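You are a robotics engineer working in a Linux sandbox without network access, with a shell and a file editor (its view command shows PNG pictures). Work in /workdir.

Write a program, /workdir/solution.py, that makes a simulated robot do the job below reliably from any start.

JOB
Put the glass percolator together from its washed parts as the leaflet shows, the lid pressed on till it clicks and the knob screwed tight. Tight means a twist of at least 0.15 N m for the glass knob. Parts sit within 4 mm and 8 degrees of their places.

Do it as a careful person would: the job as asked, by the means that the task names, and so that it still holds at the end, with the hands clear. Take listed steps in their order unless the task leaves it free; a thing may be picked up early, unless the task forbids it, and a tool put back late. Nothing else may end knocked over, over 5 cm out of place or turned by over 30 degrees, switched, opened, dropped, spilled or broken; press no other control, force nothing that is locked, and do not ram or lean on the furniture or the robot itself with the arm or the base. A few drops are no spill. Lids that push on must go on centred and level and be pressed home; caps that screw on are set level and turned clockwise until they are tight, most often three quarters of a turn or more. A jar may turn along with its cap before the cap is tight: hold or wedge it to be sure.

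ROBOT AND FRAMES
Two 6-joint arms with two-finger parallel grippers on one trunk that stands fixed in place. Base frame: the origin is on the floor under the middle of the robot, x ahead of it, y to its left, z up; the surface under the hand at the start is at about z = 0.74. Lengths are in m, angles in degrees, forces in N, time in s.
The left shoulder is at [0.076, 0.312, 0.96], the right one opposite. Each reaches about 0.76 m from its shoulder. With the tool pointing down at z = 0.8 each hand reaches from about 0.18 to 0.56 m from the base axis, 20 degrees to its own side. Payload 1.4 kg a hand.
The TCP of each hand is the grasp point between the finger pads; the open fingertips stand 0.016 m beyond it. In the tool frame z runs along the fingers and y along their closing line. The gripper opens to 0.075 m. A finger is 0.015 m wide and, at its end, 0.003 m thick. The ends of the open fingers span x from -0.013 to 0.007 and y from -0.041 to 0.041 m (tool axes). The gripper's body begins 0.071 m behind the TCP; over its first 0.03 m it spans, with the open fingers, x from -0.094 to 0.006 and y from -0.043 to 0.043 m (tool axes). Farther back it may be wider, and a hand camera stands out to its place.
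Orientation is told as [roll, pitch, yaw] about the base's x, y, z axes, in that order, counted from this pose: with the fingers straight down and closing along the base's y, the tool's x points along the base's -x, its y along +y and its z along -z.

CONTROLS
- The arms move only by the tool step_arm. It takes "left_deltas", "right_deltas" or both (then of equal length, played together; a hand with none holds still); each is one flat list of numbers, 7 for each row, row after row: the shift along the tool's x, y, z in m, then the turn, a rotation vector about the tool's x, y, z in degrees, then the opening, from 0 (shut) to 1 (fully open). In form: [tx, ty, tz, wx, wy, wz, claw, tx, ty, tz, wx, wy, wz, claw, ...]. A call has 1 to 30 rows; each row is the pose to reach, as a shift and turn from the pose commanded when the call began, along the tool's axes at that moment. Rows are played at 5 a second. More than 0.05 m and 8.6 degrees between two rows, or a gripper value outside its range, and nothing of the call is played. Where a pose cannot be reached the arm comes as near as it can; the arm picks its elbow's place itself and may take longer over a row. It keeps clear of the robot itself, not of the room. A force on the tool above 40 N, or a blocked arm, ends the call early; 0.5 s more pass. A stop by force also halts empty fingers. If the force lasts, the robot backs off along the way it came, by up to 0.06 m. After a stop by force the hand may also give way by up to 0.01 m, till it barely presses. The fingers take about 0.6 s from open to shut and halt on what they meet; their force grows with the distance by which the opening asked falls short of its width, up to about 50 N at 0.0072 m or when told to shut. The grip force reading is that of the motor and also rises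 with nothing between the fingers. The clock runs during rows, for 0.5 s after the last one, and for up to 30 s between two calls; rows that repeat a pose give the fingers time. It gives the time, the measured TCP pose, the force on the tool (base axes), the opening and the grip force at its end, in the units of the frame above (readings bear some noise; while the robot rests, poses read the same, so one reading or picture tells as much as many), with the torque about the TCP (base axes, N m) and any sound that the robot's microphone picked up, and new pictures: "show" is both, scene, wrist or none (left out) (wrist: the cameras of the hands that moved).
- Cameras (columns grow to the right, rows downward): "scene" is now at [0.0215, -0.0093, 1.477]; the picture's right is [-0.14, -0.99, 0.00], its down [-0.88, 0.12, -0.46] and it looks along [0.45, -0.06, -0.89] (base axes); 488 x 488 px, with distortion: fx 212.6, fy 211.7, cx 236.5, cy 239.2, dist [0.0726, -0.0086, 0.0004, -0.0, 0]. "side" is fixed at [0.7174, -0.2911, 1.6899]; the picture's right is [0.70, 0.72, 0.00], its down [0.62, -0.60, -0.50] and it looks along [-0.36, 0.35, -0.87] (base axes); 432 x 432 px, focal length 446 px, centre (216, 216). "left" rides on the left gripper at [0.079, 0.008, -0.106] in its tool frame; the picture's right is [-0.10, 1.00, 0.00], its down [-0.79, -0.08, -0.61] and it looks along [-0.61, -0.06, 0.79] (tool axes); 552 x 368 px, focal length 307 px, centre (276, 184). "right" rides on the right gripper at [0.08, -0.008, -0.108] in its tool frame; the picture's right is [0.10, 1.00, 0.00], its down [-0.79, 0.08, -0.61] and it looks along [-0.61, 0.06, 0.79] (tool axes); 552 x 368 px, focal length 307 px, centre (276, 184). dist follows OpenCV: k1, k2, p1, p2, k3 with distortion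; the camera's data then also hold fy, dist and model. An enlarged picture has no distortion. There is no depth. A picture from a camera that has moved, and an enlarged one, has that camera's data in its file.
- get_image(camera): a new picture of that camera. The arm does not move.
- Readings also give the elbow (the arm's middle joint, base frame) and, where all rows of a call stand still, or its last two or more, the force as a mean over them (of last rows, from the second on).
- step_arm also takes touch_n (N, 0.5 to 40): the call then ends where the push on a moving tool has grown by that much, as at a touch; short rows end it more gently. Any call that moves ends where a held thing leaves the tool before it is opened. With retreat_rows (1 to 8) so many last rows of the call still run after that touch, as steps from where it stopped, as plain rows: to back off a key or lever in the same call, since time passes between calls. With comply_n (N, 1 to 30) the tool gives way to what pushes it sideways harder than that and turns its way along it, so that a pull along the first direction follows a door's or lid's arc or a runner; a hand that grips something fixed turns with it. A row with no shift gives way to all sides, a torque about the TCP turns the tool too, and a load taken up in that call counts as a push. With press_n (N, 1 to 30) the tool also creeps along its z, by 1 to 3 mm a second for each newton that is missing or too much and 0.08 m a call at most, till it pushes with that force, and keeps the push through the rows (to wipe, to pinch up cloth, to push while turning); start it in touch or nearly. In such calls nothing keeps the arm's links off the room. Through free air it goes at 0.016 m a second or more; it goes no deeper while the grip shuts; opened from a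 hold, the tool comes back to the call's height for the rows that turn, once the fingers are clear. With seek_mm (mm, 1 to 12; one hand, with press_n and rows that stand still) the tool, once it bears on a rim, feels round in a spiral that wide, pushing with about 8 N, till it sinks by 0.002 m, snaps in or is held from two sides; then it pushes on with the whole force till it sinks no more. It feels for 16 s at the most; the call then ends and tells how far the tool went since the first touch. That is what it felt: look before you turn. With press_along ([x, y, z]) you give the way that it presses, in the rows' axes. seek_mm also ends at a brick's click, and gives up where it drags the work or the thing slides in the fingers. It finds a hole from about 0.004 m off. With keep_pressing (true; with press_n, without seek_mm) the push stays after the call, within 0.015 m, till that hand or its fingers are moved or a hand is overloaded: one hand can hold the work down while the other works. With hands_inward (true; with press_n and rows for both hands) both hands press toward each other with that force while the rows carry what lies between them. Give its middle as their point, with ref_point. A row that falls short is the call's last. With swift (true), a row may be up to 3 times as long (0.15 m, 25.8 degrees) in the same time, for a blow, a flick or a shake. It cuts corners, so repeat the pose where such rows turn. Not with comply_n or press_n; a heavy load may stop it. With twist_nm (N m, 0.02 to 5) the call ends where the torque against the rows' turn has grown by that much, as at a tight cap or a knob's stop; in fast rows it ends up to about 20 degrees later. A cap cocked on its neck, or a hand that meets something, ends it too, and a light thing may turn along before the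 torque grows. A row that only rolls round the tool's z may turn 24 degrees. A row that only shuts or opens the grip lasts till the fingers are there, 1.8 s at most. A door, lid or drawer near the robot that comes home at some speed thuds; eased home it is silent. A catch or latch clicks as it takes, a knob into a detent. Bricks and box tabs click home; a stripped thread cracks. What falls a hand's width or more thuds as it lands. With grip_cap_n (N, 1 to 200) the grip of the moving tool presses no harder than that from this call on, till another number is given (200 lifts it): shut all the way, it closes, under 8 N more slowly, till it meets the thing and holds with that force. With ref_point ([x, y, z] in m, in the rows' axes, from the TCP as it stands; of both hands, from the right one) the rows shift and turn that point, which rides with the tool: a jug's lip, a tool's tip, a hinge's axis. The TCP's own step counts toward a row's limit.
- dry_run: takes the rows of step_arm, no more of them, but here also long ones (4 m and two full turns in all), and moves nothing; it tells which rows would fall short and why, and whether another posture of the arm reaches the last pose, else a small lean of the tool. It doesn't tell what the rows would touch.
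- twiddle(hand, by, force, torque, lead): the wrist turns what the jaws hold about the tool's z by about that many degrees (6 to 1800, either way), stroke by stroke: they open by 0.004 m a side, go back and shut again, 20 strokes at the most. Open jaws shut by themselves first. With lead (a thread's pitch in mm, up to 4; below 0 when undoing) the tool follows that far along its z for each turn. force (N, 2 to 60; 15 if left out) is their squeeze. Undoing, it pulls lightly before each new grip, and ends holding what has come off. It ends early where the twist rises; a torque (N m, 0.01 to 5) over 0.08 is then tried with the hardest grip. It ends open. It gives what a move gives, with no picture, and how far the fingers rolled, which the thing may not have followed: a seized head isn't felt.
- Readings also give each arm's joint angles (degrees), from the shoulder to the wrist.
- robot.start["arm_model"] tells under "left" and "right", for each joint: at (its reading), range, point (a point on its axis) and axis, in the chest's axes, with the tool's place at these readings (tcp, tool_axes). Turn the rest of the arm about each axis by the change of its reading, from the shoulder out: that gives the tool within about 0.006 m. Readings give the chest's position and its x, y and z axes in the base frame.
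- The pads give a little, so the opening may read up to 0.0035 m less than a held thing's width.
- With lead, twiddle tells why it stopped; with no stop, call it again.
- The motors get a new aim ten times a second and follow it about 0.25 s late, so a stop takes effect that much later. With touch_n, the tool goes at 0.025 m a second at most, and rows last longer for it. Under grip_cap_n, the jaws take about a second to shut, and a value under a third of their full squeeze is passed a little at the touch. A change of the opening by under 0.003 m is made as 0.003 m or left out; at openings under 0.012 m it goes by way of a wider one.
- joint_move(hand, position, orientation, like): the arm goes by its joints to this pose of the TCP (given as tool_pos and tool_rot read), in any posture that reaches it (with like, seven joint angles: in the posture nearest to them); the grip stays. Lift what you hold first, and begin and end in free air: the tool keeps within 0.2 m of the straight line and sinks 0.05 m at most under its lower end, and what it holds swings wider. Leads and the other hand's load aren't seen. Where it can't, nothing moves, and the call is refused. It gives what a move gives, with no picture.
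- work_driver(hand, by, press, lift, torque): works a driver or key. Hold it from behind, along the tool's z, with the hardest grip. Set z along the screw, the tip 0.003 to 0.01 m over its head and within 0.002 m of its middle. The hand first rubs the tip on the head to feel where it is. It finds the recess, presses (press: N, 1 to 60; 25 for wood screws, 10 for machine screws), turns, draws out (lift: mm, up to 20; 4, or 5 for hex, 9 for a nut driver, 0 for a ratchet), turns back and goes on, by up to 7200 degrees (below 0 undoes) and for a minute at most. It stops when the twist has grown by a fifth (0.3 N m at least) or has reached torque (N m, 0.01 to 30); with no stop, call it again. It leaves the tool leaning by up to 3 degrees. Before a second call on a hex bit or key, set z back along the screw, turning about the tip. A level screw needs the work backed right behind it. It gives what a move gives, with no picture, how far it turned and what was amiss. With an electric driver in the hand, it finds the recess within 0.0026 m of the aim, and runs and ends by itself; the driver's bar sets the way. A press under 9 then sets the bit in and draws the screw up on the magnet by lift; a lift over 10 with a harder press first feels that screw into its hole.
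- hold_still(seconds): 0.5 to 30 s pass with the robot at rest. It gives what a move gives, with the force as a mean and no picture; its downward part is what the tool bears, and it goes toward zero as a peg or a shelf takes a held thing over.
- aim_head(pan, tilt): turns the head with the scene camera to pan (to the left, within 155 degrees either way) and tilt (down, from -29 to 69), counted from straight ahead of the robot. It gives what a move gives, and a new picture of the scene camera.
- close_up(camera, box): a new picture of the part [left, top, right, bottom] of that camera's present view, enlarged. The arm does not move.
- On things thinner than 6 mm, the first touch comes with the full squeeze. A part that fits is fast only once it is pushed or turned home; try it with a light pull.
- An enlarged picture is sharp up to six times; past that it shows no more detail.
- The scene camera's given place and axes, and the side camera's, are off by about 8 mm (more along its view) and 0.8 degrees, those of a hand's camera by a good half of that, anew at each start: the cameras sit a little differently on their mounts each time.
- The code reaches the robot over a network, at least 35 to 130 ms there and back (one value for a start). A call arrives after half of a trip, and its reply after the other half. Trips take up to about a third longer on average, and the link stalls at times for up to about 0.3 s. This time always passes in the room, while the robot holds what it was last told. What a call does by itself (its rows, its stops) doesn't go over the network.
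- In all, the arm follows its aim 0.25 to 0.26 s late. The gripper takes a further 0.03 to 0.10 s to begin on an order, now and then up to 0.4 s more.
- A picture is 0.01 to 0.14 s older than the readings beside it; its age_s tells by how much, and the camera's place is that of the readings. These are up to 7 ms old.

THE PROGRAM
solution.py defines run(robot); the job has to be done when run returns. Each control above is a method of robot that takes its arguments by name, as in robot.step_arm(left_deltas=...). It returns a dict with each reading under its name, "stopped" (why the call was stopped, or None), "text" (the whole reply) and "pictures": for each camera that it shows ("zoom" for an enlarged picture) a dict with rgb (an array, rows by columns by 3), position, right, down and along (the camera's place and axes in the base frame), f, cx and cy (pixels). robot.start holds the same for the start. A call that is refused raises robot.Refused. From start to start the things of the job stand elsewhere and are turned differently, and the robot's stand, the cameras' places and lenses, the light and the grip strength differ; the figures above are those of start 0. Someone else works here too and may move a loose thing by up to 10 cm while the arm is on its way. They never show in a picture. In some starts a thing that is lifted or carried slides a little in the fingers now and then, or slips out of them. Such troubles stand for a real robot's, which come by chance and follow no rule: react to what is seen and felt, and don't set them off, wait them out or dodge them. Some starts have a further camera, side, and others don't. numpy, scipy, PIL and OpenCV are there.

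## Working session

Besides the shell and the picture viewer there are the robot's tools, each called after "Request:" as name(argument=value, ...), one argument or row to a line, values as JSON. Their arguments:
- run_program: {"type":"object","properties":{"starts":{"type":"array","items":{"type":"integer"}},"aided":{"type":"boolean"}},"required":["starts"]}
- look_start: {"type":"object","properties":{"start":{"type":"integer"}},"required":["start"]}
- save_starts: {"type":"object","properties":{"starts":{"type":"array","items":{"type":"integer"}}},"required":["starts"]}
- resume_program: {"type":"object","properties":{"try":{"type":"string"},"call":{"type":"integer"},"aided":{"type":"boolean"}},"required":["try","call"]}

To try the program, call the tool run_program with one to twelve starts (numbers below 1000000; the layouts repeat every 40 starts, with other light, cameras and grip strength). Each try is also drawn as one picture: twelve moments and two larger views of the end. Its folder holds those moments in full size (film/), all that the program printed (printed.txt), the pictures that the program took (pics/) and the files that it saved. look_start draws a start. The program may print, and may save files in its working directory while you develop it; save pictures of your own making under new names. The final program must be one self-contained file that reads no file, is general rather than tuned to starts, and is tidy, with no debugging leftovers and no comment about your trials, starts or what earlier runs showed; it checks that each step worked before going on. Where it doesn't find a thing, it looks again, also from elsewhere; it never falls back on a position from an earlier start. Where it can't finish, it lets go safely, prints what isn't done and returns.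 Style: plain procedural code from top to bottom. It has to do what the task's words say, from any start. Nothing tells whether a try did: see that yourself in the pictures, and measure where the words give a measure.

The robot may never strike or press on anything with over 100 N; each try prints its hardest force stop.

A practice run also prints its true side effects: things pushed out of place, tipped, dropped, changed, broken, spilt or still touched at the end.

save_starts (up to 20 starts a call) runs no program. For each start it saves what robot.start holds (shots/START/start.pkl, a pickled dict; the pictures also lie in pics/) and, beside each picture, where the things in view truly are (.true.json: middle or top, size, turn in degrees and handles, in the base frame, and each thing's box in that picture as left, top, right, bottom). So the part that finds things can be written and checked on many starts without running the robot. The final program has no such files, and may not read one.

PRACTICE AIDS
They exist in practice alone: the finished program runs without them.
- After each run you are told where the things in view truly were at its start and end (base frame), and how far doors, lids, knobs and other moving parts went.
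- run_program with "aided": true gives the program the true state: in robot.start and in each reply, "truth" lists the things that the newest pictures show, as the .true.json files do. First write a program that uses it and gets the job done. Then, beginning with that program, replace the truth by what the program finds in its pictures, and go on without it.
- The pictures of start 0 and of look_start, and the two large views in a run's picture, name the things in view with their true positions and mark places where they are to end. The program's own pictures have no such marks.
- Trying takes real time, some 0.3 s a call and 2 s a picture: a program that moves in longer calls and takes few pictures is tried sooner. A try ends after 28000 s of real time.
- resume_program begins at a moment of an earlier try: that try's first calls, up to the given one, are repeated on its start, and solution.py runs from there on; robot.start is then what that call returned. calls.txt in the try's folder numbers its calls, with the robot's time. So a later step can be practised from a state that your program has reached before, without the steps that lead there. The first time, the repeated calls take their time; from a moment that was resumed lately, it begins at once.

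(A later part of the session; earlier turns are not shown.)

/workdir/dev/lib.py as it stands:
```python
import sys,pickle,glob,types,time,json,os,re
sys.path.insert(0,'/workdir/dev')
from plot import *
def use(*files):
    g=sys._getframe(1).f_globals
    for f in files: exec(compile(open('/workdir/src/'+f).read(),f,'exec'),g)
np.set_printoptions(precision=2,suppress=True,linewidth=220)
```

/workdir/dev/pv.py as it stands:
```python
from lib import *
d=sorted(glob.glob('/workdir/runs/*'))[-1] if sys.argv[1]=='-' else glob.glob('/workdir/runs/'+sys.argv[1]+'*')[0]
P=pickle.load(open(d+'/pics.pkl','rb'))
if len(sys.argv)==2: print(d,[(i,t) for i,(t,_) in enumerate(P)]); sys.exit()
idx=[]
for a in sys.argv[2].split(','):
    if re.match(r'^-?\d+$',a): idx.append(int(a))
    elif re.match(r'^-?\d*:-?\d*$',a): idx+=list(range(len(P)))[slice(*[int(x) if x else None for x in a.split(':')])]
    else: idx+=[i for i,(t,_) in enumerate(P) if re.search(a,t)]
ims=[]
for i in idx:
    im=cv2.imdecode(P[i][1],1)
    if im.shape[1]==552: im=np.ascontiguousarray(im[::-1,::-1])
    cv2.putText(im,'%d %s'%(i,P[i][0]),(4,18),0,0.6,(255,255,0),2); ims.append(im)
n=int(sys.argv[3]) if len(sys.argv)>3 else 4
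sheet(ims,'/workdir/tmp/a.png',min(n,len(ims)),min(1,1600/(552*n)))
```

Request:
run_program(
  starts=[3,12,22,0,1,5,7,9],
  aided=true,
)

```text
start 3: the program ran to its end; ended at 954 s after 642 calls; force stops 0; side effects: none; picture: runs/035_start3/film.png
truly, at the start (base frame, m): percolator pot middle [0.345, -0.108, 0.806], turned -61.0 degrees; pump stem middle [0.548, 0.309, 0.811], turned -114.0 degrees; basket spring middle [0.418, 0.291, 0.749], turned -108.0 degrees; brass collar middle [0.338, 0.378, 0.744], turned 102.0 degrees; coffee basket middle [0.504, -0.213, 0.758], turned -22.0 degrees; mesh filter middle [0.587, 0.078, 0.75], turned 167.0 degrees; spreader plate middle [0.269, 0.098, 0.748], turned -81.0 degrees; sealing ring middle [0.475, 0.118, 0.762], turned -59.0 degrees; pot lid middle [0.579, -0.358, 0.756], turned 129.0 degrees; glass knob middle [0.585, -0.21, 0.754], turned -136.0 degrees; draining board middle [0.449, 0.16, 0.75], turned -59.0 degrees
truly, at the end (base frame, m): percolator pot middle [0.343, -0.109, 0.806], turned -60.0 degrees; pump stem middle [0.336, -0.098, 0.815], turned -170.0 degrees; basket spring middle [0.336, -0.097, 0.811], turned -175.0 degrees; brass collar middle [0.336, -0.098, 0.824], turned 27.0 degrees; coffee basket middle [0.336, -0.097, 0.847], turned 5.0 degrees; mesh filter middle [0.336, -0.098, 0.841], turned 134.0 degrees; spreader plate middle [0.337, -0.098, 0.872], turned -107.0 degrees; sealing ring middle [0.337, -0.097, 0.885], turned -105.0 degrees; pot lid middle [0.337, -0.098, 0.881], turned 161.0 degrees; glass knob middle [0.337, -0.098, 0.901], turned -129.0 degrees
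DONE 1153s [('stem', 4, 0), ('spring', 62, 0), ('collar', 80, 0), ('basket', 89, 0), ('filter', 91, 0), ('plate', 125, 0), ('lid', 125, 0), ('ring', 143, 0), ('knob', 147, 0)]

start 12: the program ran to its end; ended at 1054 s after 772 calls; force stops 0; side effects: none; picture: runs/035_start12/film.png
truly, at the start (base frame, m): percolator pot middle [0.505, -0.167, 0.806], turned -35.0 degrees; pump stem middle [0.323, -0.146, 0.811], turned 176.0 degrees; basket spring middle [0.472, 0.078, 0.749], turned 113.0 degrees; brass collar middle [0.593, 0.09, 0.744], turned -58.0 degrees; coffee basket middle [0.33, -0.239, 0.758], turned 148.0 degrees; mesh filter middle [0.538, -0.347, 0.75], turned 85.0 degrees; spreader plate middle [0.384, -0.02, 0.748], turned 124.0 degrees; sealing ring middle [0.33, 0.104, 0.762], turned -74.0 degrees; pot lid middle [0.309, -0.403, 0.756], turned -59.0 degrees; glass knob middle [0.428, -0.44, 0.754], turned 17.0 degrees; draining board middle [0.317, 0.152, 0.75], turned -74.0 degrees
truly, at the end (base frame, m): percolator pot middle [0.504, -0.167, 0.806], turned -35.0 degrees; pump stem middle [0.492, -0.159, 0.815], turned 165.0 degrees; basket spring middle [0.491, -0.159, 0.811], turned 45.0 degrees; brass collar middle [0.492, -0.159, 0.824], turned 88.0 degrees; coffee basket middle [0.492, -0.159, 0.847], turned 152.0 degrees; mesh filter middle [0.492, -0.159, 0.841], turned 87.0 degrees; spreader plate middle [0.492, -0.159, 0.872], turned 98.0 degrees; sealing ring middle [0.493, -0.159, 0.885], turned -104.0 degrees; pot lid middle [0.493, -0.159, 0.881], turned -24.0 degrees; glass knob middle [0.493, -0.159, 0.901], turned 34.0 degrees
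brass collar: the right arm stopped: stopped in row 6 (right hand): the held thing left the tool; the commanded pose is now the measured one
DONE 1264s [('stem', 4, 0), ('spring', 62, 0), ('collar', 80, 180), ('basket', 89, 0), ('filter', 91, 0), ('plate', 125, 0), ('lid', 125, 0), ('ring', 143, 0), ('knob', 147, 0)]

start 22: the program ran to its end; ended at 1116 s after 734 calls; force stops 0; side effects: none; picture: runs/035_start22/film.png
truly, at the start (base frame, m): percolator pot middle [0.432, 0.006, 0.806], turned 114.0 degrees; pump stem middle [0.292, 0.005, 0.811], turned -104.0 degrees; basket spring middle [0.573, 0.22, 0.746], turned -52.0 degrees; brass collar middle [0.422, 0.186, 0.744], turned 36.0 degrees; coffee basket middle [0.485, -0.148, 0.758], turned 164.0 degrees; mesh filter middle [0.52, -0.29, 0.75], turned 19.0 degrees; spreader plate middle [0.536, 0.195, 0.748], turned -87.0 degrees; sealing ring middle [0.192, 0.095, 0.762], turned -92.0 degrees; pot lid middle [0.218, -0.368, 0.756], turned 172.0 degrees; glass knob middle [0.364, -0.414, 0.754], turned 144.0 degrees; draining board middle [0.194, 0.145, 0.75], turned -92.0 degrees
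truly, at the end (base frame, m): percolator pot middle [0.432, 0.005, 0.806], turned 114.0 degrees; pump stem middle [0.437, -0.007, 0.815], turned -116.0 degrees; basket spring middle [0.436, -0.007, 0.811], turned -134.0 degrees; brass collar middle [0.437, -0.008, 0.824], turned 2.0 degrees; coffee basket middle [0.436, -0.008, 0.847], turned -175.0 degrees; mesh filter middle [0.436, -0.008, 0.841], turned 39.0 degrees; spreader plate middle [0.436, -0.007, 0.872], turned -113.0 degrees; sealing ring middle [0.439, -0.005, 0.894], turned 168.0 degrees; pot lid middle [0.438, -0.007, 0.881], turned -82.0 degrees; glass knob middle [0.364, -0.414, 0.754], turned 144.0 degrees; coffee bag middle [0.763, -0.5, 0.847], turned -104.0 degrees; draining board middle [0.195, 0.145, 0.75], turned -91.0 degrees
pot lid: the right arm stopped: out of reach
sealing ring: the ring is not on the lid
sealing ring: the ring is not on the lid
sealing ring: the sealing ring is nowhere to be seen
sealing ring: the sealing ring is nowhere to be seen
sealing ring: the sealing ring is nowhere to be seen
sealing ring: the sealing ring is nowhere to be seen
sealing ring: the sealing ring is nowhere to be seen
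sealing ring: the sealing ring is nowhere to be seen
TROUBLE the sealing ring could not be fitted

start 0: the program ran to its end; ended at 1223 s after 856 calls; force stops 0; side effects: none; picture: runs/035_start0/film.png
truly, at the start (base frame, m): percolator pot middle [0.388, 0.02, 0.806], turned 166.0 degrees; pump stem middle [0.416, 0.143, 0.811], turned 78.0 degrees; basket spring middle [0.271, 0.243, 0.749], turned -130.0 degrees; brass collar middle [0.175, 0.295, 0.744], turned 72.0 degrees; coffee basket middle [0.529, -0.203, 0.758], turned -54.0 degrees; mesh filter middle [0.402, -0.297, 0.75], turned -68.0 degrees; spreader plate middle [0.552, 0.316, 0.748], turned 95.0 degrees; sealing ring middle [0.348, 0.277, 0.762], turned -120.0 degrees; pot lid middle [0.304, -0.231, 0.756], turned -94.0 degrees; glass knob middle [0.291, -0.362, 0.754], turned 110.0 degrees; draining board middle [0.373, 0.32, 0.75], turned -120.0 degrees
truly, at the end (base frame, m): percolator pot middle [0.388, 0.02, 0.806], turned 164.0 degrees; pump stem middle [0.399, 0.015, 0.815], turned 74.0 degrees; brass collar middle [0.4, 0.015, 0.824], turned 29.0 degrees; coffee basket middle [0.399, 0.016, 0.847], turned -28.0 degrees; mesh filter middle [0.399, 0.015, 0.841], turned -15.0 degrees; spreader plate middle [0.4, 0.015, 0.872], turned 48.0 degrees; sealing ring middle [0.399, 0.016, 0.885], turned -146.0 degrees; pot lid middle [0.4, 0.016, 0.881], turned -114.0 degrees; glass knob middle [0.4, 0.016, 0.901], turned 177.0 degrees; draining board middle [0.373, 0.32, 0.75], turned -120.0 degrees
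brass collar: the brass collar is not under the hand
brass collar: the brass collar is not under the hand
brass collar: the brass collar is not under the hand
glass knob: the right arm stopped: stopped in row 12 (right hand): the held thing left the tool; the commanded pose is now the measured one
DONE 1378s [('stem', 4, 0), ('spring', 62, 0), ('collar', 80, 0), ('basket', 89, 0), ('filter', 91, 0), ('plate', 125, 0), ('lid', 125, 0), ('ring', 143, 0), ('knob', 147, 0)]

start 1: the program ran to its end; ended at 1248 s after 879 calls; force stops 0; side effects: none; picture: runs/035_start1/film.png
truly, at the start (base frame, m): percolator pot middle [0.458, 0.014, 0.806], turned 35.0 degrees; pump stem middle [0.259, 0.029, 0.811], turned -94.0 degrees; basket spring middle [0.412, 0.332, 0.749], turned -138.0 degrees; brass collar middle [0.423, 0.154, 0.744], turned 75.0 degrees; coffee basket middle [0.506, -0.243, 0.758], turned 101.0 degrees; mesh filter middle [0.284, -0.112, 0.75], turned -30.0 degrees; spreader plate middle [0.542, 0.288, 0.748], turned -18.0 degrees; sealing ring middle [0.353, 0.221, 0.762], turned -98.0 degrees; pot lid middle [0.396, -0.314, 0.756], turned 80.0 degrees; glass knob middle [0.463, -0.118, 0.754], turned 154.0 degrees; draining board middle [0.36, 0.27, 0.75], turned -98.0 degrees
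truly, at the end (base frame, m): percolator pot middle [0.458, 0.013, 0.806], turned 33.0 degrees; pump stem middle [0.446, 0.006, 0.815], turned -117.0 degrees; basket spring middle [0.446, 0.005, 0.811], turned 158.0 degrees; brass collar middle [0.446, 0.006, 0.824], turned 60.0 degrees; mesh filter middle [0.445, 0.006, 0.841], turned -49.0 degrees; spreader plate middle [0.446, 0.006, 0.872], turned -57.0 degrees; sealing ring middle [0.447, 0.006, 0.885], turned -138.0 degrees; pot lid middle [0.447, 0.006, 0.881], turned 98.0 degrees; glass knob middle [0.447, 0.006, 0.901], turned 146.0 degrees; draining board middle [0.356, 0.269, 0.75], turned -97.0 degrees
basket spring: the basket spring is not in the fingers
pot lid: the right arm stopped: stopped in row 6 (right hand): the held thing left the tool; the commanded pose is now the measured one
DONE 1346s [('stem', 4, 0), ('spring', 62, 0), ('collar', 80, 0), ('basket', 89, 0), ('filter', 91, 0), ('plate', 125, 0), ('lid', 125, 0), ('ring', 143, 0), ('knob', 147, 0)]

start 5: the program ran to its end; ended at 935 s after 675 calls; force stops 0; side effects: none; picture: runs/035_start5/film.png
truly, at the start (base frame, m): percolator pot middle [0.41, -0.095, 0.806], turned 132.0 degrees; pump stem middle [0.554, 0.238, 0.811], turned 39.0 degrees; basket spring middle [0.49, 0.363, 0.749], turned -40.0 degrees; brass collar middle [0.311, 0.1, 0.744], turned -126.0 degrees; coffee basket middle [0.599, -0.046, 0.758], turned 125.0 degrees; mesh filter middle [0.494, -0.328, 0.75], turned 159.0 degrees; spreader plate middle [0.411, 0.087, 0.748], turned -53.0 degrees; sealing ring middle [0.43, 0.211, 0.762], turned -92.0 degrees; pot lid middle [0.61, -0.232, 0.756], turned 18.0 degrees; glass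 knob middle [0.308, -0.285, 0.754], turned 121.0 degrees; draining board middle [0.431, 0.261, 0.75], turned -92.0 degrees
truly, at the end (base frame, m): percolator pot middle [0.41, -0.094, 0.806], turned 130.0 degrees; pump stem middle [0.417, -0.104, 0.815], turned -5.0 degrees; basket spring middle [0.417, -0.103, 0.811], turned -100.0 degrees; brass collar middle [0.417, -0.104, 0.824], turned -156.0 degrees; coffee basket middle [0.417, -0.103, 0.847], turned 97.0 degrees; mesh filter middle [0.417, -0.103, 0.841], turned -170.0 degrees; spreader plate middle [0.416, -0.104, 0.872], turned -67.0 degrees; sealing ring middle [0.419, -0.104, 0.885], turned -143.0 degrees; pot lid middle [0.419, -0.104, 0.881], turned 32.0 degrees; glass knob middle [0.419, -0.104, 0.901], turned 86.0 degrees
spreader plate: the spreader plate is not where it was
DONE 1130s [('stem', 4, 0), ('spring', 62, 0), ('collar', 80, 0), ('basket', 89, 0), ('filter', 91, 0), ('plate', 125, 0), ('lid', 125, 0), ('ring', 143, 0), ('knob', 147, 0)]

start 7: the program ran to its end; ended at 941 s after 651 calls; force stops 0; side effects: none; picture: runs/035_start7/film.png
truly, at the start (base frame, m): percolator pot middle [0.423, -0.081, 0.806], turned -91.0 degrees; pump stem middle [0.282, -0.124, 0.811], turned -168.0 degrees; basket spring middle [0.289, 0.15, 0.749], turned 12.0 degrees; brass collar middle [0.517, 0.204, 0.744], turned -1.0 degrees; coffee basket middle [0.529, -0.003, 0.758], turned 154.0 degrees; mesh filter middle [0.543, -0.374, 0.75], turned 1.0 degrees; spreader plate middle [0.279, -0.02, 0.748], turned -54.0 degrees; sealing ring middle [0.412, 0.101, 0.762], turned -77.0 degrees; pot lid middle [0.385, -0.306, 0.756], turned -178.0 degrees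; glass knob middle [0.585, -0.241, 0.754], turned -122.0 degrees; draining board middle [0.4, 0.15, 0.75], turned -77.0 degrees
truly, at the end (base frame, m): percolator pot middle [0.423, -0.081, 0.806], turned -92.0 degrees; pump stem middle [0.422, -0.068, 0.815], turned 170.0 degrees; basket spring middle [0.421, -0.068, 0.811], turned -44.0 degrees; brass collar middle [0.422, -0.068, 0.824], turned -67.0 degrees; coffee basket middle [0.421, -0.068, 0.847], turned 138.0 degrees; mesh filter middle [0.421, -0.068, 0.841], turned 67.0 degrees; spreader plate middle [0.422, -0.068, 0.872], turned -30.0 degrees; sealing ring middle [0.423, -0.068, 0.885], turned -126.0 degrees; pot lid middle [0.423, -0.068, 0.881], turned -154.0 degrees; glass knob middle [0.423, -0.068, 0.901], turned -114.0 degrees
DONE 1146s [('stem', 4, 0), ('spring', 62, 0), ('collar', 80, 0), ('basket', 89, 0), ('filter', 91, 0), ('plate', 125, 0), ('lid', 125, 0), ('ring', 143, 0), ('knob', 147, 0)]

start 9: the program ran to its end; ended at 1005 s after 758 calls; force stops 0; side effects: none; picture: runs/035_start9/film.png
truly, at the start (base frame, m): percolator pot middle [0.405, 0.044, 0.806], turned 110.0 degrees; pump stem middle [0.551, 0.446, 0.811], turned 37.0 degrees; basket spring middle [0.525, 0.285, 0.749], turned -32.0 degrees; brass collar middle [0.507, 0.186, 0.744], turned -110.0 degrees; coffee basket middle [0.59, -0.173, 0.758], turned 92.0 degrees; mesh filter middle [0.457, -0.357, 0.75], turned -76.0 degrees; spreader plate middle [0.459, 0.27, 0.748], turned -102.0 degrees; sealing ring middle [0.302, 0.234, 0.762], turned -122.0 degrees; pot lid middle [0.311, -0.166, 0.756], turned 162.0 degrees; glass knob middle [0.542, 0.002, 0.754], turned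 85.0 degrees; draining board middle [0.328, 0.276, 0.75], turned -122.0 degrees
truly, at the end (base frame, m): percolator pot middle [0.405, 0.043, 0.806], turned 109.0 degrees; pump stem middle [0.408, 0.031, 0.815], turned -34.0 degrees; basket spring middle [0.407, 0.031, 0.811], turned -100.0 degrees; brass collar middle [0.408, 0.031, 0.824], turned -177.0 degrees; coffee basket middle [0.407, 0.031, 0.847], turned 107.0 degrees; mesh filter middle [0.407, 0.031, 0.841], turned -41.0 degrees; spreader plate middle [0.407, 0.031, 0.872], turned -179.0 degrees; sealing ring middle [0.409, 0.032, 0.885], turned -139.0 degrees; pot lid middle [0.409, 0.031, 0.881], turned 173.0 degrees; glass knob middle [0.409, 0.031, 0.901], turned 47.0 degrees; draining board middle [0.33, 0.279, 0.75], turned -122.0 degrees
spreader plate: the spreader plate is not where it was
DONE 1245s [('stem', 4, 0), ('spring', 62, 0), ('collar', 80, 0), ('basket', 89, 0), ('filter', 91, 0), ('plate', 125, 0), ('lid', 125, 0), ('ring', 143, 0), ('knob', 147, 0)]
```

```bash
cd /workdir; grep -v "stacked\| line \|   look\|^survey\|STATE\|hand view" runs/035_start22/log.txt | sed -n '/pressed lid/,$p' | cut -c1-260 | head -60; python3 dev/pv.py 035_start22 'sealing' 4
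```

```text
  391 pressed lid force=17.0 true-pot [ 1.2  -1.22] z 125 tilt 0 | bel [ -1.3    0.24 125.44] F [2. 1. 2.]
  394 released lid  true-pot [ 1.2  -1.22] z 125 tilt 0 F [ 0.  0. -0.]
  395 route ring cost=4.82 left=0.0 yaw=131.27 pitch=-40.0 goal=0.0
  414 picked ring grasp=[ 4.32 16.09  9.5 ] open=3.9 pitch=-42.46 roll=-1.19 true-pot [-203.8   100.78] z 64 tilt 2 | bel [-201.73  101.02   64.93] F [-1. -0. -0.]
  426 entered ring ok=1.0 true-pot [3.2  1.78] z 158 tilt 4 | bel [  0.11  -0.17 160.67] F [ 0. -0. -0.]
  427 lowered ring  true-pot [3.2  1.78] z 158 tilt 4 | bel [  0.11  -0.17 160.67] F [ 0. -0. -0.]
  430 released ring  true-pot [2.2  0.78] z 139 tilt 30 F [-1.  0. -1.]
  433 ring ring flat=0.08 caught=0.25 height=153.56 tilt_=[11.26 16.7 ] true-pot [2.2  0.78] z 139 tilt 30 F [-1.  0. -1.]
PRINT 433 sealing ring: the ring is not on the lid
  434 trouble ring  true-pot [2.2  0.78] z 139 tilt 30 F [-1.  0. -1.]
  451 ring ring flat=0.17 caught=0.29 height=156.72 tilt_=[13.37 18.03] true-pot [2.2  0.78] z 139 tilt 30 F [ 0. -1.  0.]
PRINT 451 sealing ring: the ring is not on the lid
  452 trouble ring  true-pot [2.2  0.78] z 139 tilt 30 F [ 0. -1.  0.]
PRINT 499 sealing ring: the sealing ring is nowhere to be seen
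  500 trouble ring  true-pot [2.2  0.78] z 139 tilt 30 F [-1.  0. -0.]
PRINT 546 sealing ring: the sealing ring is nowhere to be seen
  547 trouble ring  true-pot [2.2  0.78] z 139 tilt 30 F [ 0. -0. -0.]
PRINT 593 sealing ring: the sealing ring is nowhere to be seen
  594 trouble ring  true-pot [2.2  0.78] z 139 tilt 30 F [ 1. -1.  1.]
PRINT 640 sealing ring: the sealing ring is nowhere to be seen
  641 trouble ring  true-pot [2.2  0.78] z 139 tilt 30 F [-1. -0. -1.]
PRINT 687 sealing ring: the sealing ring is nowhere to be seen
  688 trouble ring  true-pot [2.2  0.78] z 139 tilt 30 F [-2.  1. -0.]
PRINT 734 sealing ring: the sealing ring is nowhere to be seen
PRINT 734 TROUBLE the sealing ring could not be fitted
left err [ 0.13  0.08  0.1   4.24  1.07 -0.97  0.02 -0.92 14.32 -7.91 -7.99] kick [0.78 1.6  1.   2.02 1.15 0.92 0.61 1.89 1.   1.7  1.15 0.92]
right err [  0.11   0.38  -0.24  -3.78   1.28  -2.41   0.06  -0.74 -19.51   0.01  -1.47] kick [0.53 2.18 1.   1.44 1.15 0.92 0.76 2.   1.   1.22 1.15 0.92]
peak MB 511
```

View /workdir/tmp/a.png

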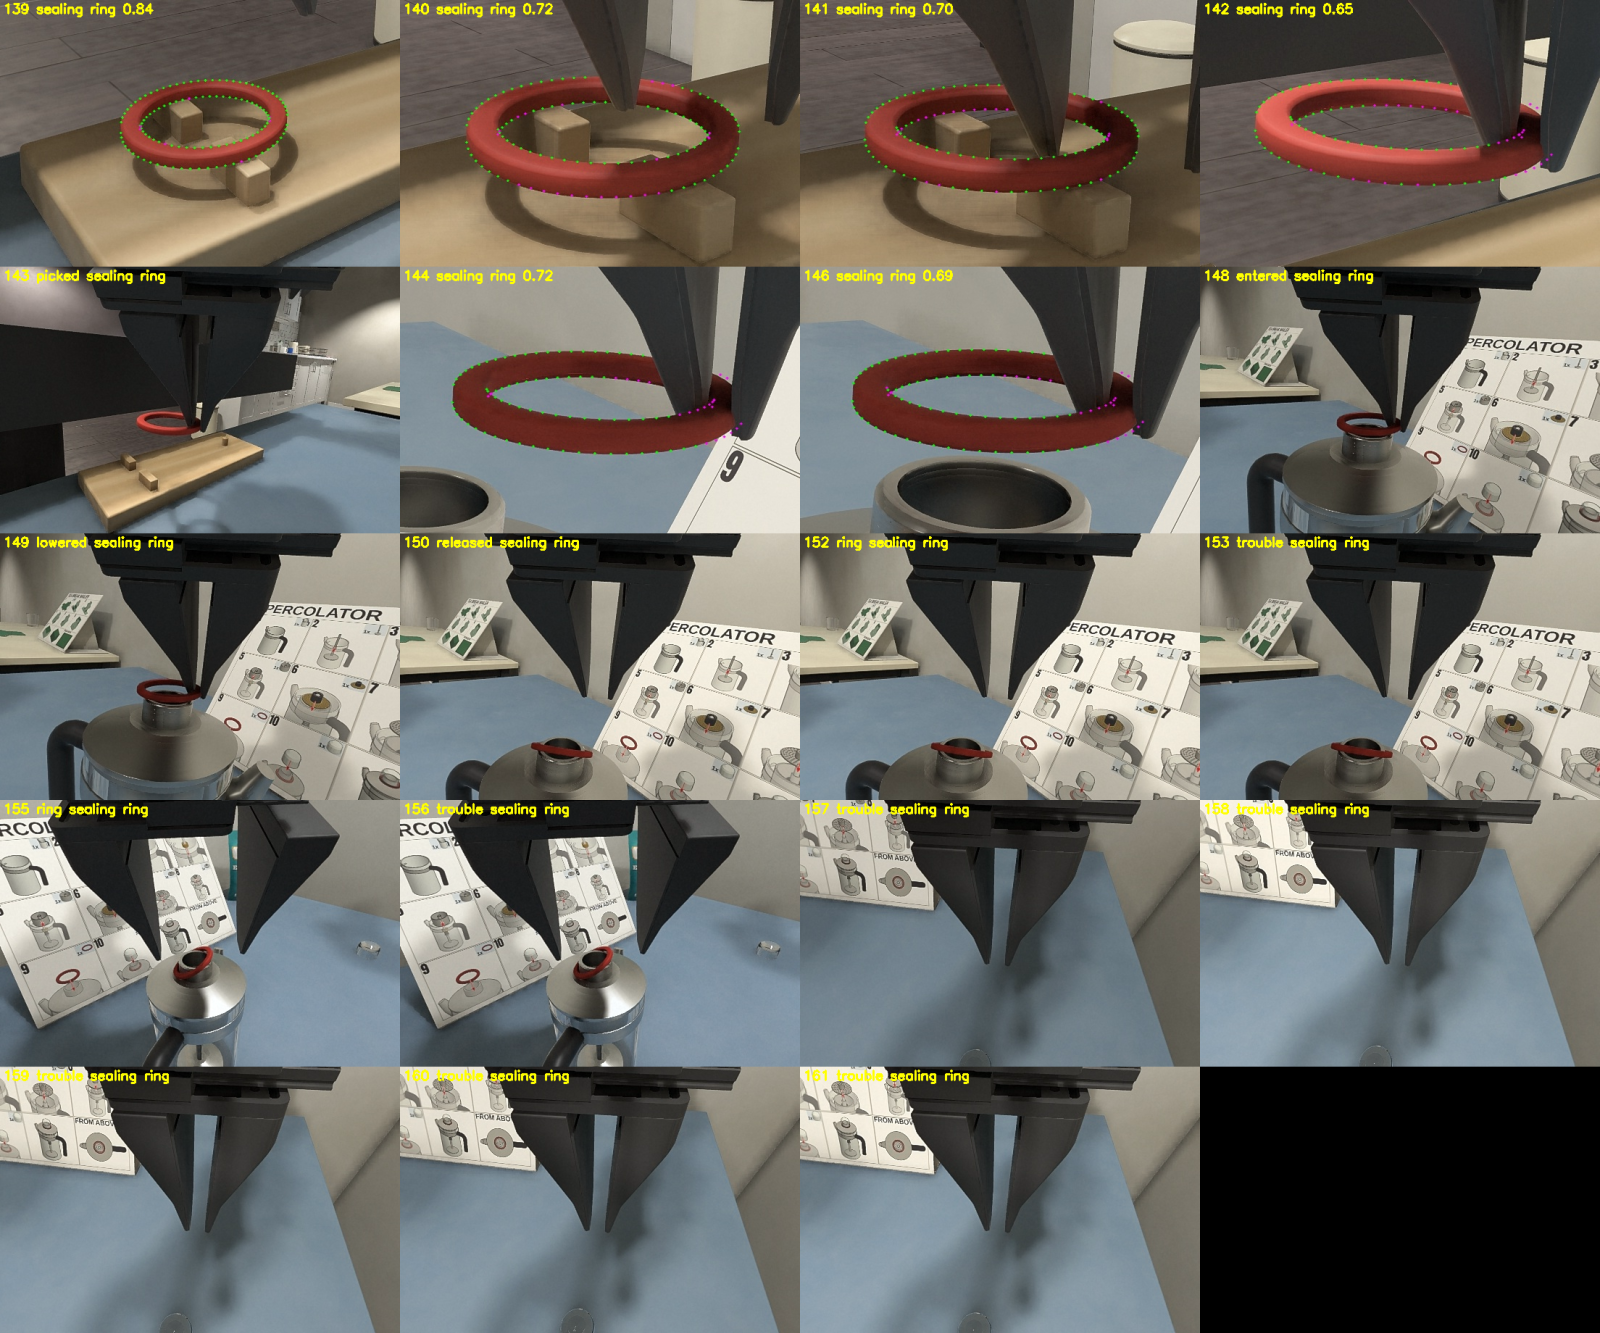

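```bash
cd /workdir; for s in 3 12 0 1 5 7 9; do echo == $s; grep -v "stacked\| line \|   look\|^survey\|STATE\|hand view" runs/035_start$s/log.txt | grep " ring " | cut -c1-200; done
```

```text
== 3
  316 route ring cost=0.33 left=1.0 yaw=-5.89 pitch=-22.0 goal=0.0
  332 picked ring grasp=[-0.75 16.97 12.48] open=5.3 pitch=-21.7 roll=-1.5 true-pot [141.08 215.89] z 66 tilt 2 | bel [146.49 215.02  66.06] F [-1.  0. -0.]
  343 entered ring ok=1.0 true-pot [0.08 0.89] z 160 tilt 4 | bel [  0.11  -0.17 162.43] F [ 0.  1. -1.]
  344 lowered ring  true-pot [0.08 0.89] z 160 tilt 4 | bel [  0.11  -0.17 162.43] F [ 0.  1. -1.]
  347 released ring  true-pot [1.08 0.89] z 143 tilt 24 F [0. 2. 0.]
  350 ring ring flat=0.1 caught=0.76 height=152.11 tilt_=[22.32 -7.75] true-pot [1.08 0.89] z 143 tilt 24 F [0. 2. 0.]
  358 ring ring flat=0.14 caught=0.75 height=151.83 tilt_=[20.85 -4.42] true-pot [1.08 0.89] z 144 tilt 22 F [-1.  0. -1.]
  365 ring ring flat=0.12 caught=0.85 height=150.89 tilt_=[-14.45  -3.58] true-pot [0.08 0.89] z 144 tilt 15 F [-1.  2. -2.]
  378 ring ring flat=0.8 caught=0.48 height=143.41 tilt_=[-0.03  0.37] true-pot [0.08 1.89] z 143 tilt 0 F [ 0. -1.  0.]
== 12
  406 route ring cost=0.34 left=0.0 yaw=25.81 pitch=-22.0 goal=0.0
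  419 picked ring grasp=[-0.39 16.71 13.08] open=4.9 pitch=-20.88 roll=-3.8 true-pot [-161.22  266.4 ] z 62 tilt 4 | bel [-161.98  266.21   63.91] F [1. 1. 0.]
  460 entered ring ok=1.0 true-pot [-0.22  1.4 ] z 159 tilt 4 | bel [  0.95  -1.12 160.82] F [-0.  0. -0.]
  461 lowered ring  true-pot [-0.22  1.4 ] z 159 tilt 4 | bel [  0.95  -1.12 160.82] F [-0.  0. -0.]
  464 released ring  true-pot [-1.22  1.4 ] z 144 tilt 17 F [ 1.  0. -0.]
  467 ring ring flat=0.05 caught=0.84 height=151.21 tilt_=[16.78  3.69] true-pot [-1.22  1.4 ] z 144 tilt 17 F [ 1.  0. -0.]
  480 ring ring flat=0.07 caught=0.82 height=151.23 tilt_=[16.77  3.76] true-pot [-1.22  1.4 ] z 144 tilt 17 F [-0. -0. -1.]
  487 ring ring flat=0.75 caught=0.44 height=143.28 tilt_=[ 0.04 -0.11] true-pot [-2.22  0.4 ] z 143 tilt 0 F [-1. -1. -1.]
== 0
  470 route ring cost=0.65 left=1.0 yaw=-35.81 pitch=-22.0 goal=0.0
  485 picked ring grasp=[-1.16 16.89 11.66] open=5.1 pitch=-21.26 roll=-2.41 true-pot [-47.4  260.05] z 66 tilt 2 | bel [-45.02 259.41  65.4 ] F [0. 0. 0.]
  505 entered ring ok=1.0 true-pot [ 1.6  -0.95] z 161 tilt 4 | bel [ -0.42  -0.14 162.25] F [-2.  1. -0.]
  506 lowered ring  true-pot [ 1.6  -0.95] z 161 tilt 4 | bel [ -0.42  -0.14 162.25] F [-2.  1. -0.]
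  509 released ring  true-pot [ 1.6  -0.95] z 140 tilt 25 F [ 0. -0. -1.]
  512 ring ring flat=0.1 caught=0.78 height=152.04 tilt_=[  6.62 -22.85] true-pot [ 1.6  -0.95] z 140 tilt 25 F [ 0. -0. -1.]
  520 ring ring flat=0.14 caught=0.86 height=152.15 tilt_=[-18.34 -15.07] true-pot [ 0.6  -0.95] z 144 tilt 24 F [-2.  1. -1.]
  529 ring ring flat=0.1 caught=0.83 height=151.29 tilt_=[-11.97 -13.27] true-pot [ 0.6  -0.95] z 144 tilt 18 F [ 1. -1. -0.]
  539 ring ring flat=0.07 caught=0.78 height=150.79 tilt_=[  1.26 -14.64] true-pot [1.6  0.05] z 143 tilt 15 F [ 0. -1. -0.]
  546 ring ring flat=0.74 caught=0.39 height=143.32 tilt_=[-0.3   0.07] true-pot [0.6  0.05] z 143 tilt 0 F [-1.  0.  0.]
== 1
  462 route ring cost=0.05 left=1.0 yaw=-15.7 pitch=-22.0 goal=0.0
  502 picked ring grasp=[-1.32 17.13 11.18] open=5.1 pitch=-21.21 roll=-4.63 true-pot [-93.33 211.77] z 69 tilt 5 | bel [-93.62 211.44  68.91] F [-1. -1.  1.]
  512 entered ring ok=1.0 true-pot [ 0.67 -0.23] z 161 tilt 4 | bel [  1.03   0.83 162.23] F [-2.  2. -0.]
  513 lowered ring  true-pot [ 0.67 -0.23] z 161 tilt 4 | bel [  1.03   0.83 162.23] F [-2.  2. -0.]
  516 released ring  true-pot [ 0.67 -0.23] z 141 tilt 22 F [ 0.  0. -1.]
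  519 ring ring flat=0.1 caught=0.79 height=151.68 tilt_=[21.36  1.02] true-pot [ 0.67 -0.23] z 141 tilt 22 F [ 0.  0. -1.]
  531 ring ring flat=0.13 caught=0.77 height=151.28 tilt_=[19.15  2.9 ] true-pot [-0.33 -0.23] z 142 tilt 20 F [ 1. -1.  1.]
  543 ring ring flat=0.78 caught=0.79 height=143.11 tilt_=[-0.5   0.08] true-pot [-1.33 -0.23] z 143 tilt 0 F [ 1. -1.  0.]
== 5
  358 route ring cost=0.49 left=1.0 yaw=-15.04 pitch=-28.0 goal=0.0
  375 picked ring grasp=[-0.65 17.05 13.94] open=5.1 pitch=-26.8 roll=-3.64 true-pot [ 16.1  313.77] z 67 tilt 4 | bel [ 19.16 314.16  66.69] F [-1.  0. -0.]
  390 entered ring ok=1.0 true-pot [ 1.1  -1.23] z 158 tilt 4 | bel [ -0.21  -0.28 159.45] F [ 1.  0. -1.]
  391 lowered ring  true-pot [ 1.1  -1.23] z 158 tilt 4 | bel [ -0.21  -0.28 159.45] F [ 1.  0. -1.]
  394 released ring  true-pot [ 0.1  -1.23] z 143 tilt 0 F [ 2. -1.  1.]
  397 ring ring flat=0.68 caught=0.35 height=143.28 tilt_=[0.02 0.14] true-pot [ 0.1  -1.23] z 143 tilt 0 F [ 2. -1.  1.]
== 7
  304 route ring cost=0.28 left=1.0 yaw=-14.88 pitch=-22.0 goal=0.0
  319 picked ring grasp=[-0.89 16.62 12.28] open=5.1 pitch=-22.0 roll=-0.29 true-pot [ -8.21 170.2 ] z 67 tilt 1 | bel [ -4.42 168.17  65.94] F [-1. -0.  1.]
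  335 entered ring ok=1.0 true-pot [-0.21  1.2 ] z 160 tilt 4 | bel [ -0.92  -0.17 161.09] F [-2.  2.  0.]
  336 lowered ring  true-pot [-0.21  1.2 ] z 160 tilt 4 | bel [ -0.92  -0.17 161.09] F [-2.  2.  0.]
  339 released ring  true-pot [-0.21  0.2 ] z 142 tilt 19 F [-3.  2. -2.]
  342 ring ring flat=0.06 caught=0.8 height=151.2 tilt_=[  3.93 -17.99] true-pot [-0.21  0.2 ] z 142 tilt 19 F [-3.  2. -2.]
  356 ring ring flat=0.1 caught=0.79 height=151.18 tilt_=[ -1.41 -17.46] true-pot [-0.21  0.2 ] z 143 tilt 18 F [-2.  4. -1.]
  368 ring ring flat=0.6 caught=0.6 height=143.19 tilt_=[-0.14  0.15] true-pot [-0.21  1.2 ] z 143 tilt 0 F [-1.  1. -0.]
== 9
  416 route ring cost=1.91 left=1.0 yaw=-48.76 pitch=-10.0 goal=0.0
  430 picked ring grasp=[-2.42 16.81  9.85] open=5.5 pitch=-11.6 roll=-3.04 true-pot [-102.04  198.09] z 70 tilt 4 | bel [-101.62  196.62   69.84] F [-1.  1.  1.]
  461 entered ring ok=1.0 true-pot [-0.04 -0.91] z 162 tilt 4 | bel [  0.55  -0.14 163.31] F [1. 0. 0.]
  462 lowered ring  true-pot [-0.04 -0.91] z 162 tilt 4 | bel [  0.55  -0.14 163.31] F [1. 0. 0.]
  465 released ring  true-pot [-0.04 -0.91] z 143 tilt 0 F [-2.  2. -1.]
  468 ring ring flat=0.79 caught=0.78 height=143.14 tilt_=[-0.07  0.31] true-pot [-0.04 -0.91] z 143 tilt 0 F [-2.  2. -1.]
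```

```bash
cd /workdir; for s in 12 0 1 ; do echo == $s; grep -v "stacked\| line \|   look\|^survey\|STATE\|hand view\|twist" runs/035_start$s/log.txt | grep -B4 -A4 "PRINT" | cut -c1-220; done
```

```text
== 12
  128 picked collar grasp=[ 2.33 -0.08 18.5 ] open=18.5 pitch=-27.99 roll=0.12 true-pot [ 98.67 249.23] z 41 tilt 1 | bel [ 95.71 244.22  41.18] F [ 0. -0. -0.]
  131 down collar  true-pot [ 17.67 184.23] z 0 tilt 1 | bel [ 15.05 178.69  -1.01] F [-0.  2.  2.]
  133 route collar cost=0.43 left=0.0 yaw=35.55 pitch=-22.0 goal=0.0
  !! 156 stopped in row 6 (right hand): the held thing left the tool; the commanded pose is now the measured one []
PRINT 156 brass collar: the right arm stopped: stopped in row 6 (right hand): the held thing left the tool; the commanded pose is now the measured one
  157 trouble collar  true-pot [-22.33 209.23] z 0 tilt 168 | bel [ 19.94 185.09  47.84] F [ 2.  1. -1.]
  171 route collar cost=0.82 left=0.0 yaw=69.92 pitch=-22.0 goal=0.0
  187 picked collar grasp=[ 1.85  0.14 17.79] open=18.6 pitch=-22.1 roll=-0.8 true-pot [-21.33 207.23] z 44 tilt 180 | bel [-19.66 206.54  44.35] F [ 2.  2. -0.]
  222 entered collar ok=1.0 true-pot [-3.33  0.23] z 137 tilt 178 | bel [ -2.76  -1.69 137.17] F [-1.  0. -0.]
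--
  512 lowered knob  true-pot [-0.22  0.4 ] z 153 tilt 0 | bel [ -0.29   1.26 151.98] F [-1.  0.  1.] yaws [56.0, -10.0, -34.0]
  515 released knob  true-pot [-1.22  0.4 ] z 153 tilt 0 F [3. 0. 0.] yaws [56.0, -10.0, -34.0]
  516 stroke knob left=0.0 pitch=-10.0 first=78.65 last=-41.35
  769 tight knob  true-pot [-1.33  1.23] z 147 tilt 0 F [-1.  0. -0.] yaws [34.0, -24.0, -35.0]
PRINT 772 DONE 1264s [('stem', 4, 0), ('spring', 62, 0), ('collar', 80, 180), ('basket', 89, 0), ('filter', 91, 0), ('plate', 125, 0), ('lid', 125, 0), ('ring', 143, 0), ('knob', 147, 0)]
left err [-0.12 -0.    0.01 -0.06 -0.32  0.44 -0.02 -0.98  1.64  6.97 -8.13] kick [0.63 1.6  1.   1.49 1.15 0.92 0.52 1.6  1.   1.28 1.15 0.92]
right err [ 0.43  0.53 -0.04 -2.71  0.99 -4.32 -0.33 -0.78 -1.79 10.31 -1.24] kick [1.08 2.15 1.   1.55 1.15 0.92 0.55 2.01 1.   1.36 1.15 0.92]
peak MB 405
== 0
  110 entered spring ok=1.0 true-pot [-0.45  0.85] z 141 tilt 1 | bel [ -0.46  -0.64 141.84] F [-1. -1. -1.]
  112 lowered spring  true-pot [-1.45 -0.15] z 79 tilt 0 | bel [-0.9  -0.12 80.16] F [ 0.  1. -0.]
  115 released spring  true-pot [-1.45 -0.15] z 62 tilt 0 F [2. 1. 1.]
  123 route collar cost=5.49 left=1.0 yaw=-5.43 pitch=28.0 goal=[ 0.37  0.45  0.74 25.79 28.  ]
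PRINT 128 brass collar: the brass collar is not under the hand
  129 trouble collar  true-pot [-224.45  277.85] z 0 tilt 0 F [ 1. -1. -1.]
  145 route collar cost=6.88 left=1.0 yaw=9.41 pitch=28.0 goal=[ 0.34  0.48  0.74 32.71 28.  ]
PRINT 157 brass collar: the brass collar is not under the hand
  158 trouble collar  true-pot [-224.45  277.85] z 0 tilt 0 F [-0. -1. -0.]
  174 route collar cost=8.17 left=1.0 yaw=-5.58 pitch=28.0 goal=[ 0.34  0.48  0.74 47.71 28.  ]
PRINT 179 brass collar: the brass collar is not under the hand
  180 trouble collar  true-pot [-224.45  277.85] z 0 tilt 0 F [-0.  0. -0.]
  196 route collar cost=8.99 left=1.0 yaw=24.21 pitch=36.0 goal=[ 0.34  0.42  0.74 53.16 36.  ]
  218 picked collar grasp=[-4.75 -0.02 19.19] open=18.5 pitch=30.79 roll=0.38 true-pot [-185.45  279.85] z 42 tilt 2 | bel [-186.06  283.72   43.99] F [0. 1. 1.]
  221 down collar  true-pot [-76.45 406.85] z 0 tilt 4 | bel [-76.13 412.22   3.33] F [-1. -1.  2.]
--
  546 ring ring flat=0.74 caught=0.39 height=143.32 tilt_=[-0.3   0.07] true-pot [0.6  0.05] z 143 tilt 0 F [-1.  0.  0.]
  546 route knob cost=0.65 left=0.0 yaw=-75.32 pitch=-22.0 goal=0.0
  570 picked knob grasp=[ 2.33 -0.16 20.34] open=37.0 pitch=-21.91 roll=0.73 true-pot [-106.4  -377.95] z 47 tilt 1 | bel [-112.64 -377.22   46.64] F [ 0.  0. -1.] yaws [110.0, -102.0, 165.0]
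  !! 571 stopped in row 12 (right hand): the held thing left the tool; the commanded pose is now the measured one []
PRINT 571 glass knob: the right arm stopped: stopped in row 12 (right hand): the held thing left the tool; the commanded pose is now the measured one
  572 trouble knob  true-pot [ -64.4  -324.95] z 0 tilt 0 | bel [ -36.31 -281.63   92.08] F [-2. -1.  0.] yaws [154.0, -102.0, 165.0]
  585 route knob cost=0.14 left=0.0 yaw=-3.05 pitch=-22.0 goal=0.0
  597 picked knob grasp=[ 3.54 -0.18 20.89] open=36.9 pitch=-22.35 roll=0.56 true-pot [ -64.4  -324.95] z 46 tilt 0 | bel [ -66.96 -323.18   46.3 ] F [ 1. -0. -0.] yaws [154.0, -102.0, 165.0]
  616 entered knob ok=1.0 true-pot [0.6  0.05] z 155 tilt 0 | bel [ -0.24   0.83 154.91] F [-1. -1. -1.] yaws [-162.0, -102.0, 165.0]
  617 lowered knob  true-pot [0.6  0.05] z 155 tilt 0 | bel [ -0.24   0.83 154.91] F [-1. -1. -1.] yaws [-162.0, -102.0, 165.0]
  620 released knob  true-pot [1.6  0.05] z 153 tilt 0 F [-0.  0.  1.] yaws [-162.0, -102.0, 165.0]
  621 stroke knob left=0.0 pitch=-10.0 first=100.83 last=-19.17
  853 tight knob  true-pot [ 0.66 -0.75] z 147 tilt 0 F [-1. -0.  0.] yaws [177.0, -114.0, 164.0]
PRINT 856 DONE 1378s [('stem', 4, 0), ('spring', 62, 0), ('collar', 80, 0), ('basket', 89, 0), ('filter', 91, 0), ('plate', 125, 0), ('lid', 125, 0), ('ring', 143, 0), ('knob', 147, 0)]
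left err [ 0.28  0.31  0.    0.72 -2.22  4.93  0.13 -0.63 21.77  3.91 -2.72] kick [0.84 2.26 1.   1.68 1.15 0.92 0.67 1.91 1.   1.67 1.15 0.92]
right err [ 0.26  0.39  0.02 -0.45  1.89 -1.01 -0.16 -0.58 12.88 -1.55 -0.06] kick [0.66 2.95 1.   1.57 1.15 0.92 0.66 1.47 1.   0.91 1.15 0.92]
peak MB 419
== 1
  77 lowered stem  true-pot [-0.33 -0.23] z 4 tilt 1 | bel [-0.32 -0.68  3.83] F [-2. -0. -0.]
  80 released stem  true-pot [ 0.67 -0.23] z 4 tilt 0 F [1. 0. 0.]
  82 route spring cost=3.38 left=1.0 yaw=-9.23 pitch=-22.0 goal=0.0
  tipped basket spring s0.36 at [437.41 327.76 732.26] axis [-0.99  0.14  0.07]
PRINT 158 basket spring: the basket spring is not in the fingers
  159 trouble spring  true-pot [-38.33 325.77] z 0 tilt 0 | bel [-35.98 324.86  25.45] F [-1. -1.  1.]
  172 route spring cost=4.79 left=1.0 yaw=5.93 pitch=-22.0 goal=0.0
  tipped basket spring s0.37 at [407.34 340.69 730.62] axis [ 1.    0.01 -0.08]
  186 picked spring grasp=[ 1.9   0.2  20.54] open=12.9 pitch=-23.36 roll=-0.38 true-pot [-36.33 325.77] z 45 tilt 2 | bel [-46.28 329.87  42.26] F [-1.  1. -0.]
--
  387 released plate  true-pot [-1.33 -0.23] z 125 tilt 0 F [-1.  1. -1.]
  390 route lid cost=0.01 left=0.0 yaw=-2.61 pitch=-22.0 goal=0.0
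  405 picked lid grasp=[ 9.31 -0.17 34.04] open=28.9 pitch=-22.05 roll=0.27 true-pot [ -53.33 -323.23] z 46 tilt 0 | bel [ -52.57 -325.26   45.2 ] F [ 1.  0. -0.]
  !! 406 stopped in row 6 (right hand): the held thing left the tool; the commanded pose is now the measured one []
PRINT 406 pot lid: the right arm stopped: stopped in row 6 (right hand): the held thing left the tool; the commanded pose is now the measured one
  407 trouble lid  true-pot [ -52.33 -282.23] z 0 tilt 0 | bel [ -59.05 -248.71   80.67] F [-1. -0. -2.]
  420 route lid cost=0.01 left=0.0 yaw=4.21 pitch=-22.0 goal=0.0
  433 picked lid grasp=[ 8.37 -0.11 35.06] open=28.9 pitch=-22.08 roll=0.16 true-pot [ -52.33 -282.23] z 46 tilt 0 | bel [ -51.57 -281.49   45.82] F [-1. -1. -0.]
  450 entered lid ok=1.0 true-pot [-0.33 -0.23] z 127 tilt 1 | bel [ -0.41  -0.05 126.97] F [-0.  0. -1.]
--
  571 lowered knob  true-pot [-0.33 -0.23] z 153 tilt 0 | bel [ -0.     0.8  152.31] F [-2. -2.  0.] yaws [170.0, 112.0, 35.0]
  574 released knob  true-pot [-0.33 -0.23] z 153 tilt 0 F [-3. -2. -2.] yaws [170.0, 112.0, 35.0]
  575 stroke knob left=1.0 pitch=-16.0 first=7.56 last=-82.44
  876 tight knob  true-pot [-1.1  -0.57] z 147 tilt 0 F [-1.  0. -0.] yaws [146.0, 98.0, 33.0]
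PRINT 879 DONE 1346s [('stem', 4, 0), ('spring', 62, 0), ('collar', 80, 0), ('basket', 89, 0), ('filter', 91, 0), ('plate', 125, 0), ('lid', 125, 0), ('ring', 143, 0), ('knob', 147, 0)]
left err [-0.09  0.16  0.03  0.42 -0.53  0.2  -0.   -0.43 -3.45  0.1  -2.77] kick [0.71 2.53 1.   1.36 1.15 0.92 0.85 2.09 1.   1.37 1.15 0.92]
right err [  0.42   0.41  -0.04  -2.4    1.14  -0.52  -0.22  -0.73 -15.39  -0.48  -0.36] kick [0.59 1.62 1.   1.73 1.15 0.92 0.58 1.45 1.   1.26 1.15 0.92]
peak MB 405
```

```bash
cd /workdir; python3 dev/pv.py 035_start0 'collar' 5; cp tmp/a.png tmp/b.png; python3 dev/pv.py 035_start12 'collar' 5; grep "look basket spring\|tipped\|spring" runs/035_start1/log.txt | head -20
```

```text
survey {'pot': [-4.0, -1.0, 0.0], 'lid': [-3.0, -1.0, 0.0], 'knob': [-3.0, -1.0, 0.0], 'ring': [-3.0, -1.0, 0.0], 'stem': [-4.0, -1.0, 0.0], 'basket': [-3.0, -0.0, 0.0], 'filter': [-3.0, -0.0, 0.0], 'collar': [-3.0, -1.0, 0.0], 'plate': [-3.0, -1.0, 0.0], 'spring': [3.0, 4.0, 0.0]}
STATE 82 basket spring
  82 route spring cost=3.38 left=1.0 yaw=-9.23 pitch=-22.0 goal=0.0
   look basket spring s0.43 d [ 21.45  -9.22 -25.64] tilt [-3.48  6.17]
  tipped basket spring s0.36 at [437.41 327.76 732.26] axis [-0.99  0.14  0.07]
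   look basket spring s0.17 d [-4.15 -0.5  10.47] tilt [-1.37  3.2 ]
   look basket spring s0.25 d [-5.33  0.27 14.3 ] tilt [-5.85  4.62]
   look basket spring s0.21 d [-4.92  1.59  3.48] tilt [-7.73  3.85]
   look basket spring s0.25 d [-1.47  1.03  1.07] tilt [-6.75  5.45]
PRINT 158 basket spring: the basket spring is not in the fingers
  159 trouble spring  true-pot [-38.33 325.77] z 0 tilt 0 | bel [-35.98 324.86  25.45] F [-1. -1.  1.]
survey {'pot': [-4.0, -1.0, 0.0], 'lid': [-3.0, -1.0, 0.0], 'knob': [-3.0, -1.0, 0.0], 'ring': [-3.0, -1.0, 0.0], 'basket': [-3.0, -0.0, 0.0], 'filter': [-3.0, -0.0, 0.0], 'collar': [-3.0, -1.0, 0.0], 'plate': [-3.0, -1.0, 0.0], 'spring': [3.0, 4.0, 0.0]}
  172 route spring cost=4.79 left=1.0 yaw=5.93 pitch=-22.0 goal=0.0
   look basket spring s0.44 d [  4.53   3.49 -24.37] tilt [ 0.94 -0.36]
  tipped basket spring s0.37 at [407.34 340.69 730.62] axis [ 1.    0.01 -0.08]
   look basket spring s0.21 d [-1.65 -3.08  8.48] tilt [-1.02 -0.51]
   look basket spring s0.33 d [-19.39  -3.7   23.33] tilt [ 1.06 -2.32]
   look basket spring s0.46 d [-0.02  0.47 -1.77] tilt [ 1.55 -2.21]
   look basket spring s0.53 d [0.38 0.12 0.03] tilt [ 1.1  -0.18]
  186 picked spring grasp=[ 1.9   0.2  20.54] open=12.9 pitch=-23.36 roll=-0.38 true-pot [-36.33 325.77] z 45 tilt 2 | bel [-46.28 329.87  42.26] F [-1.  1. -0.]
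```

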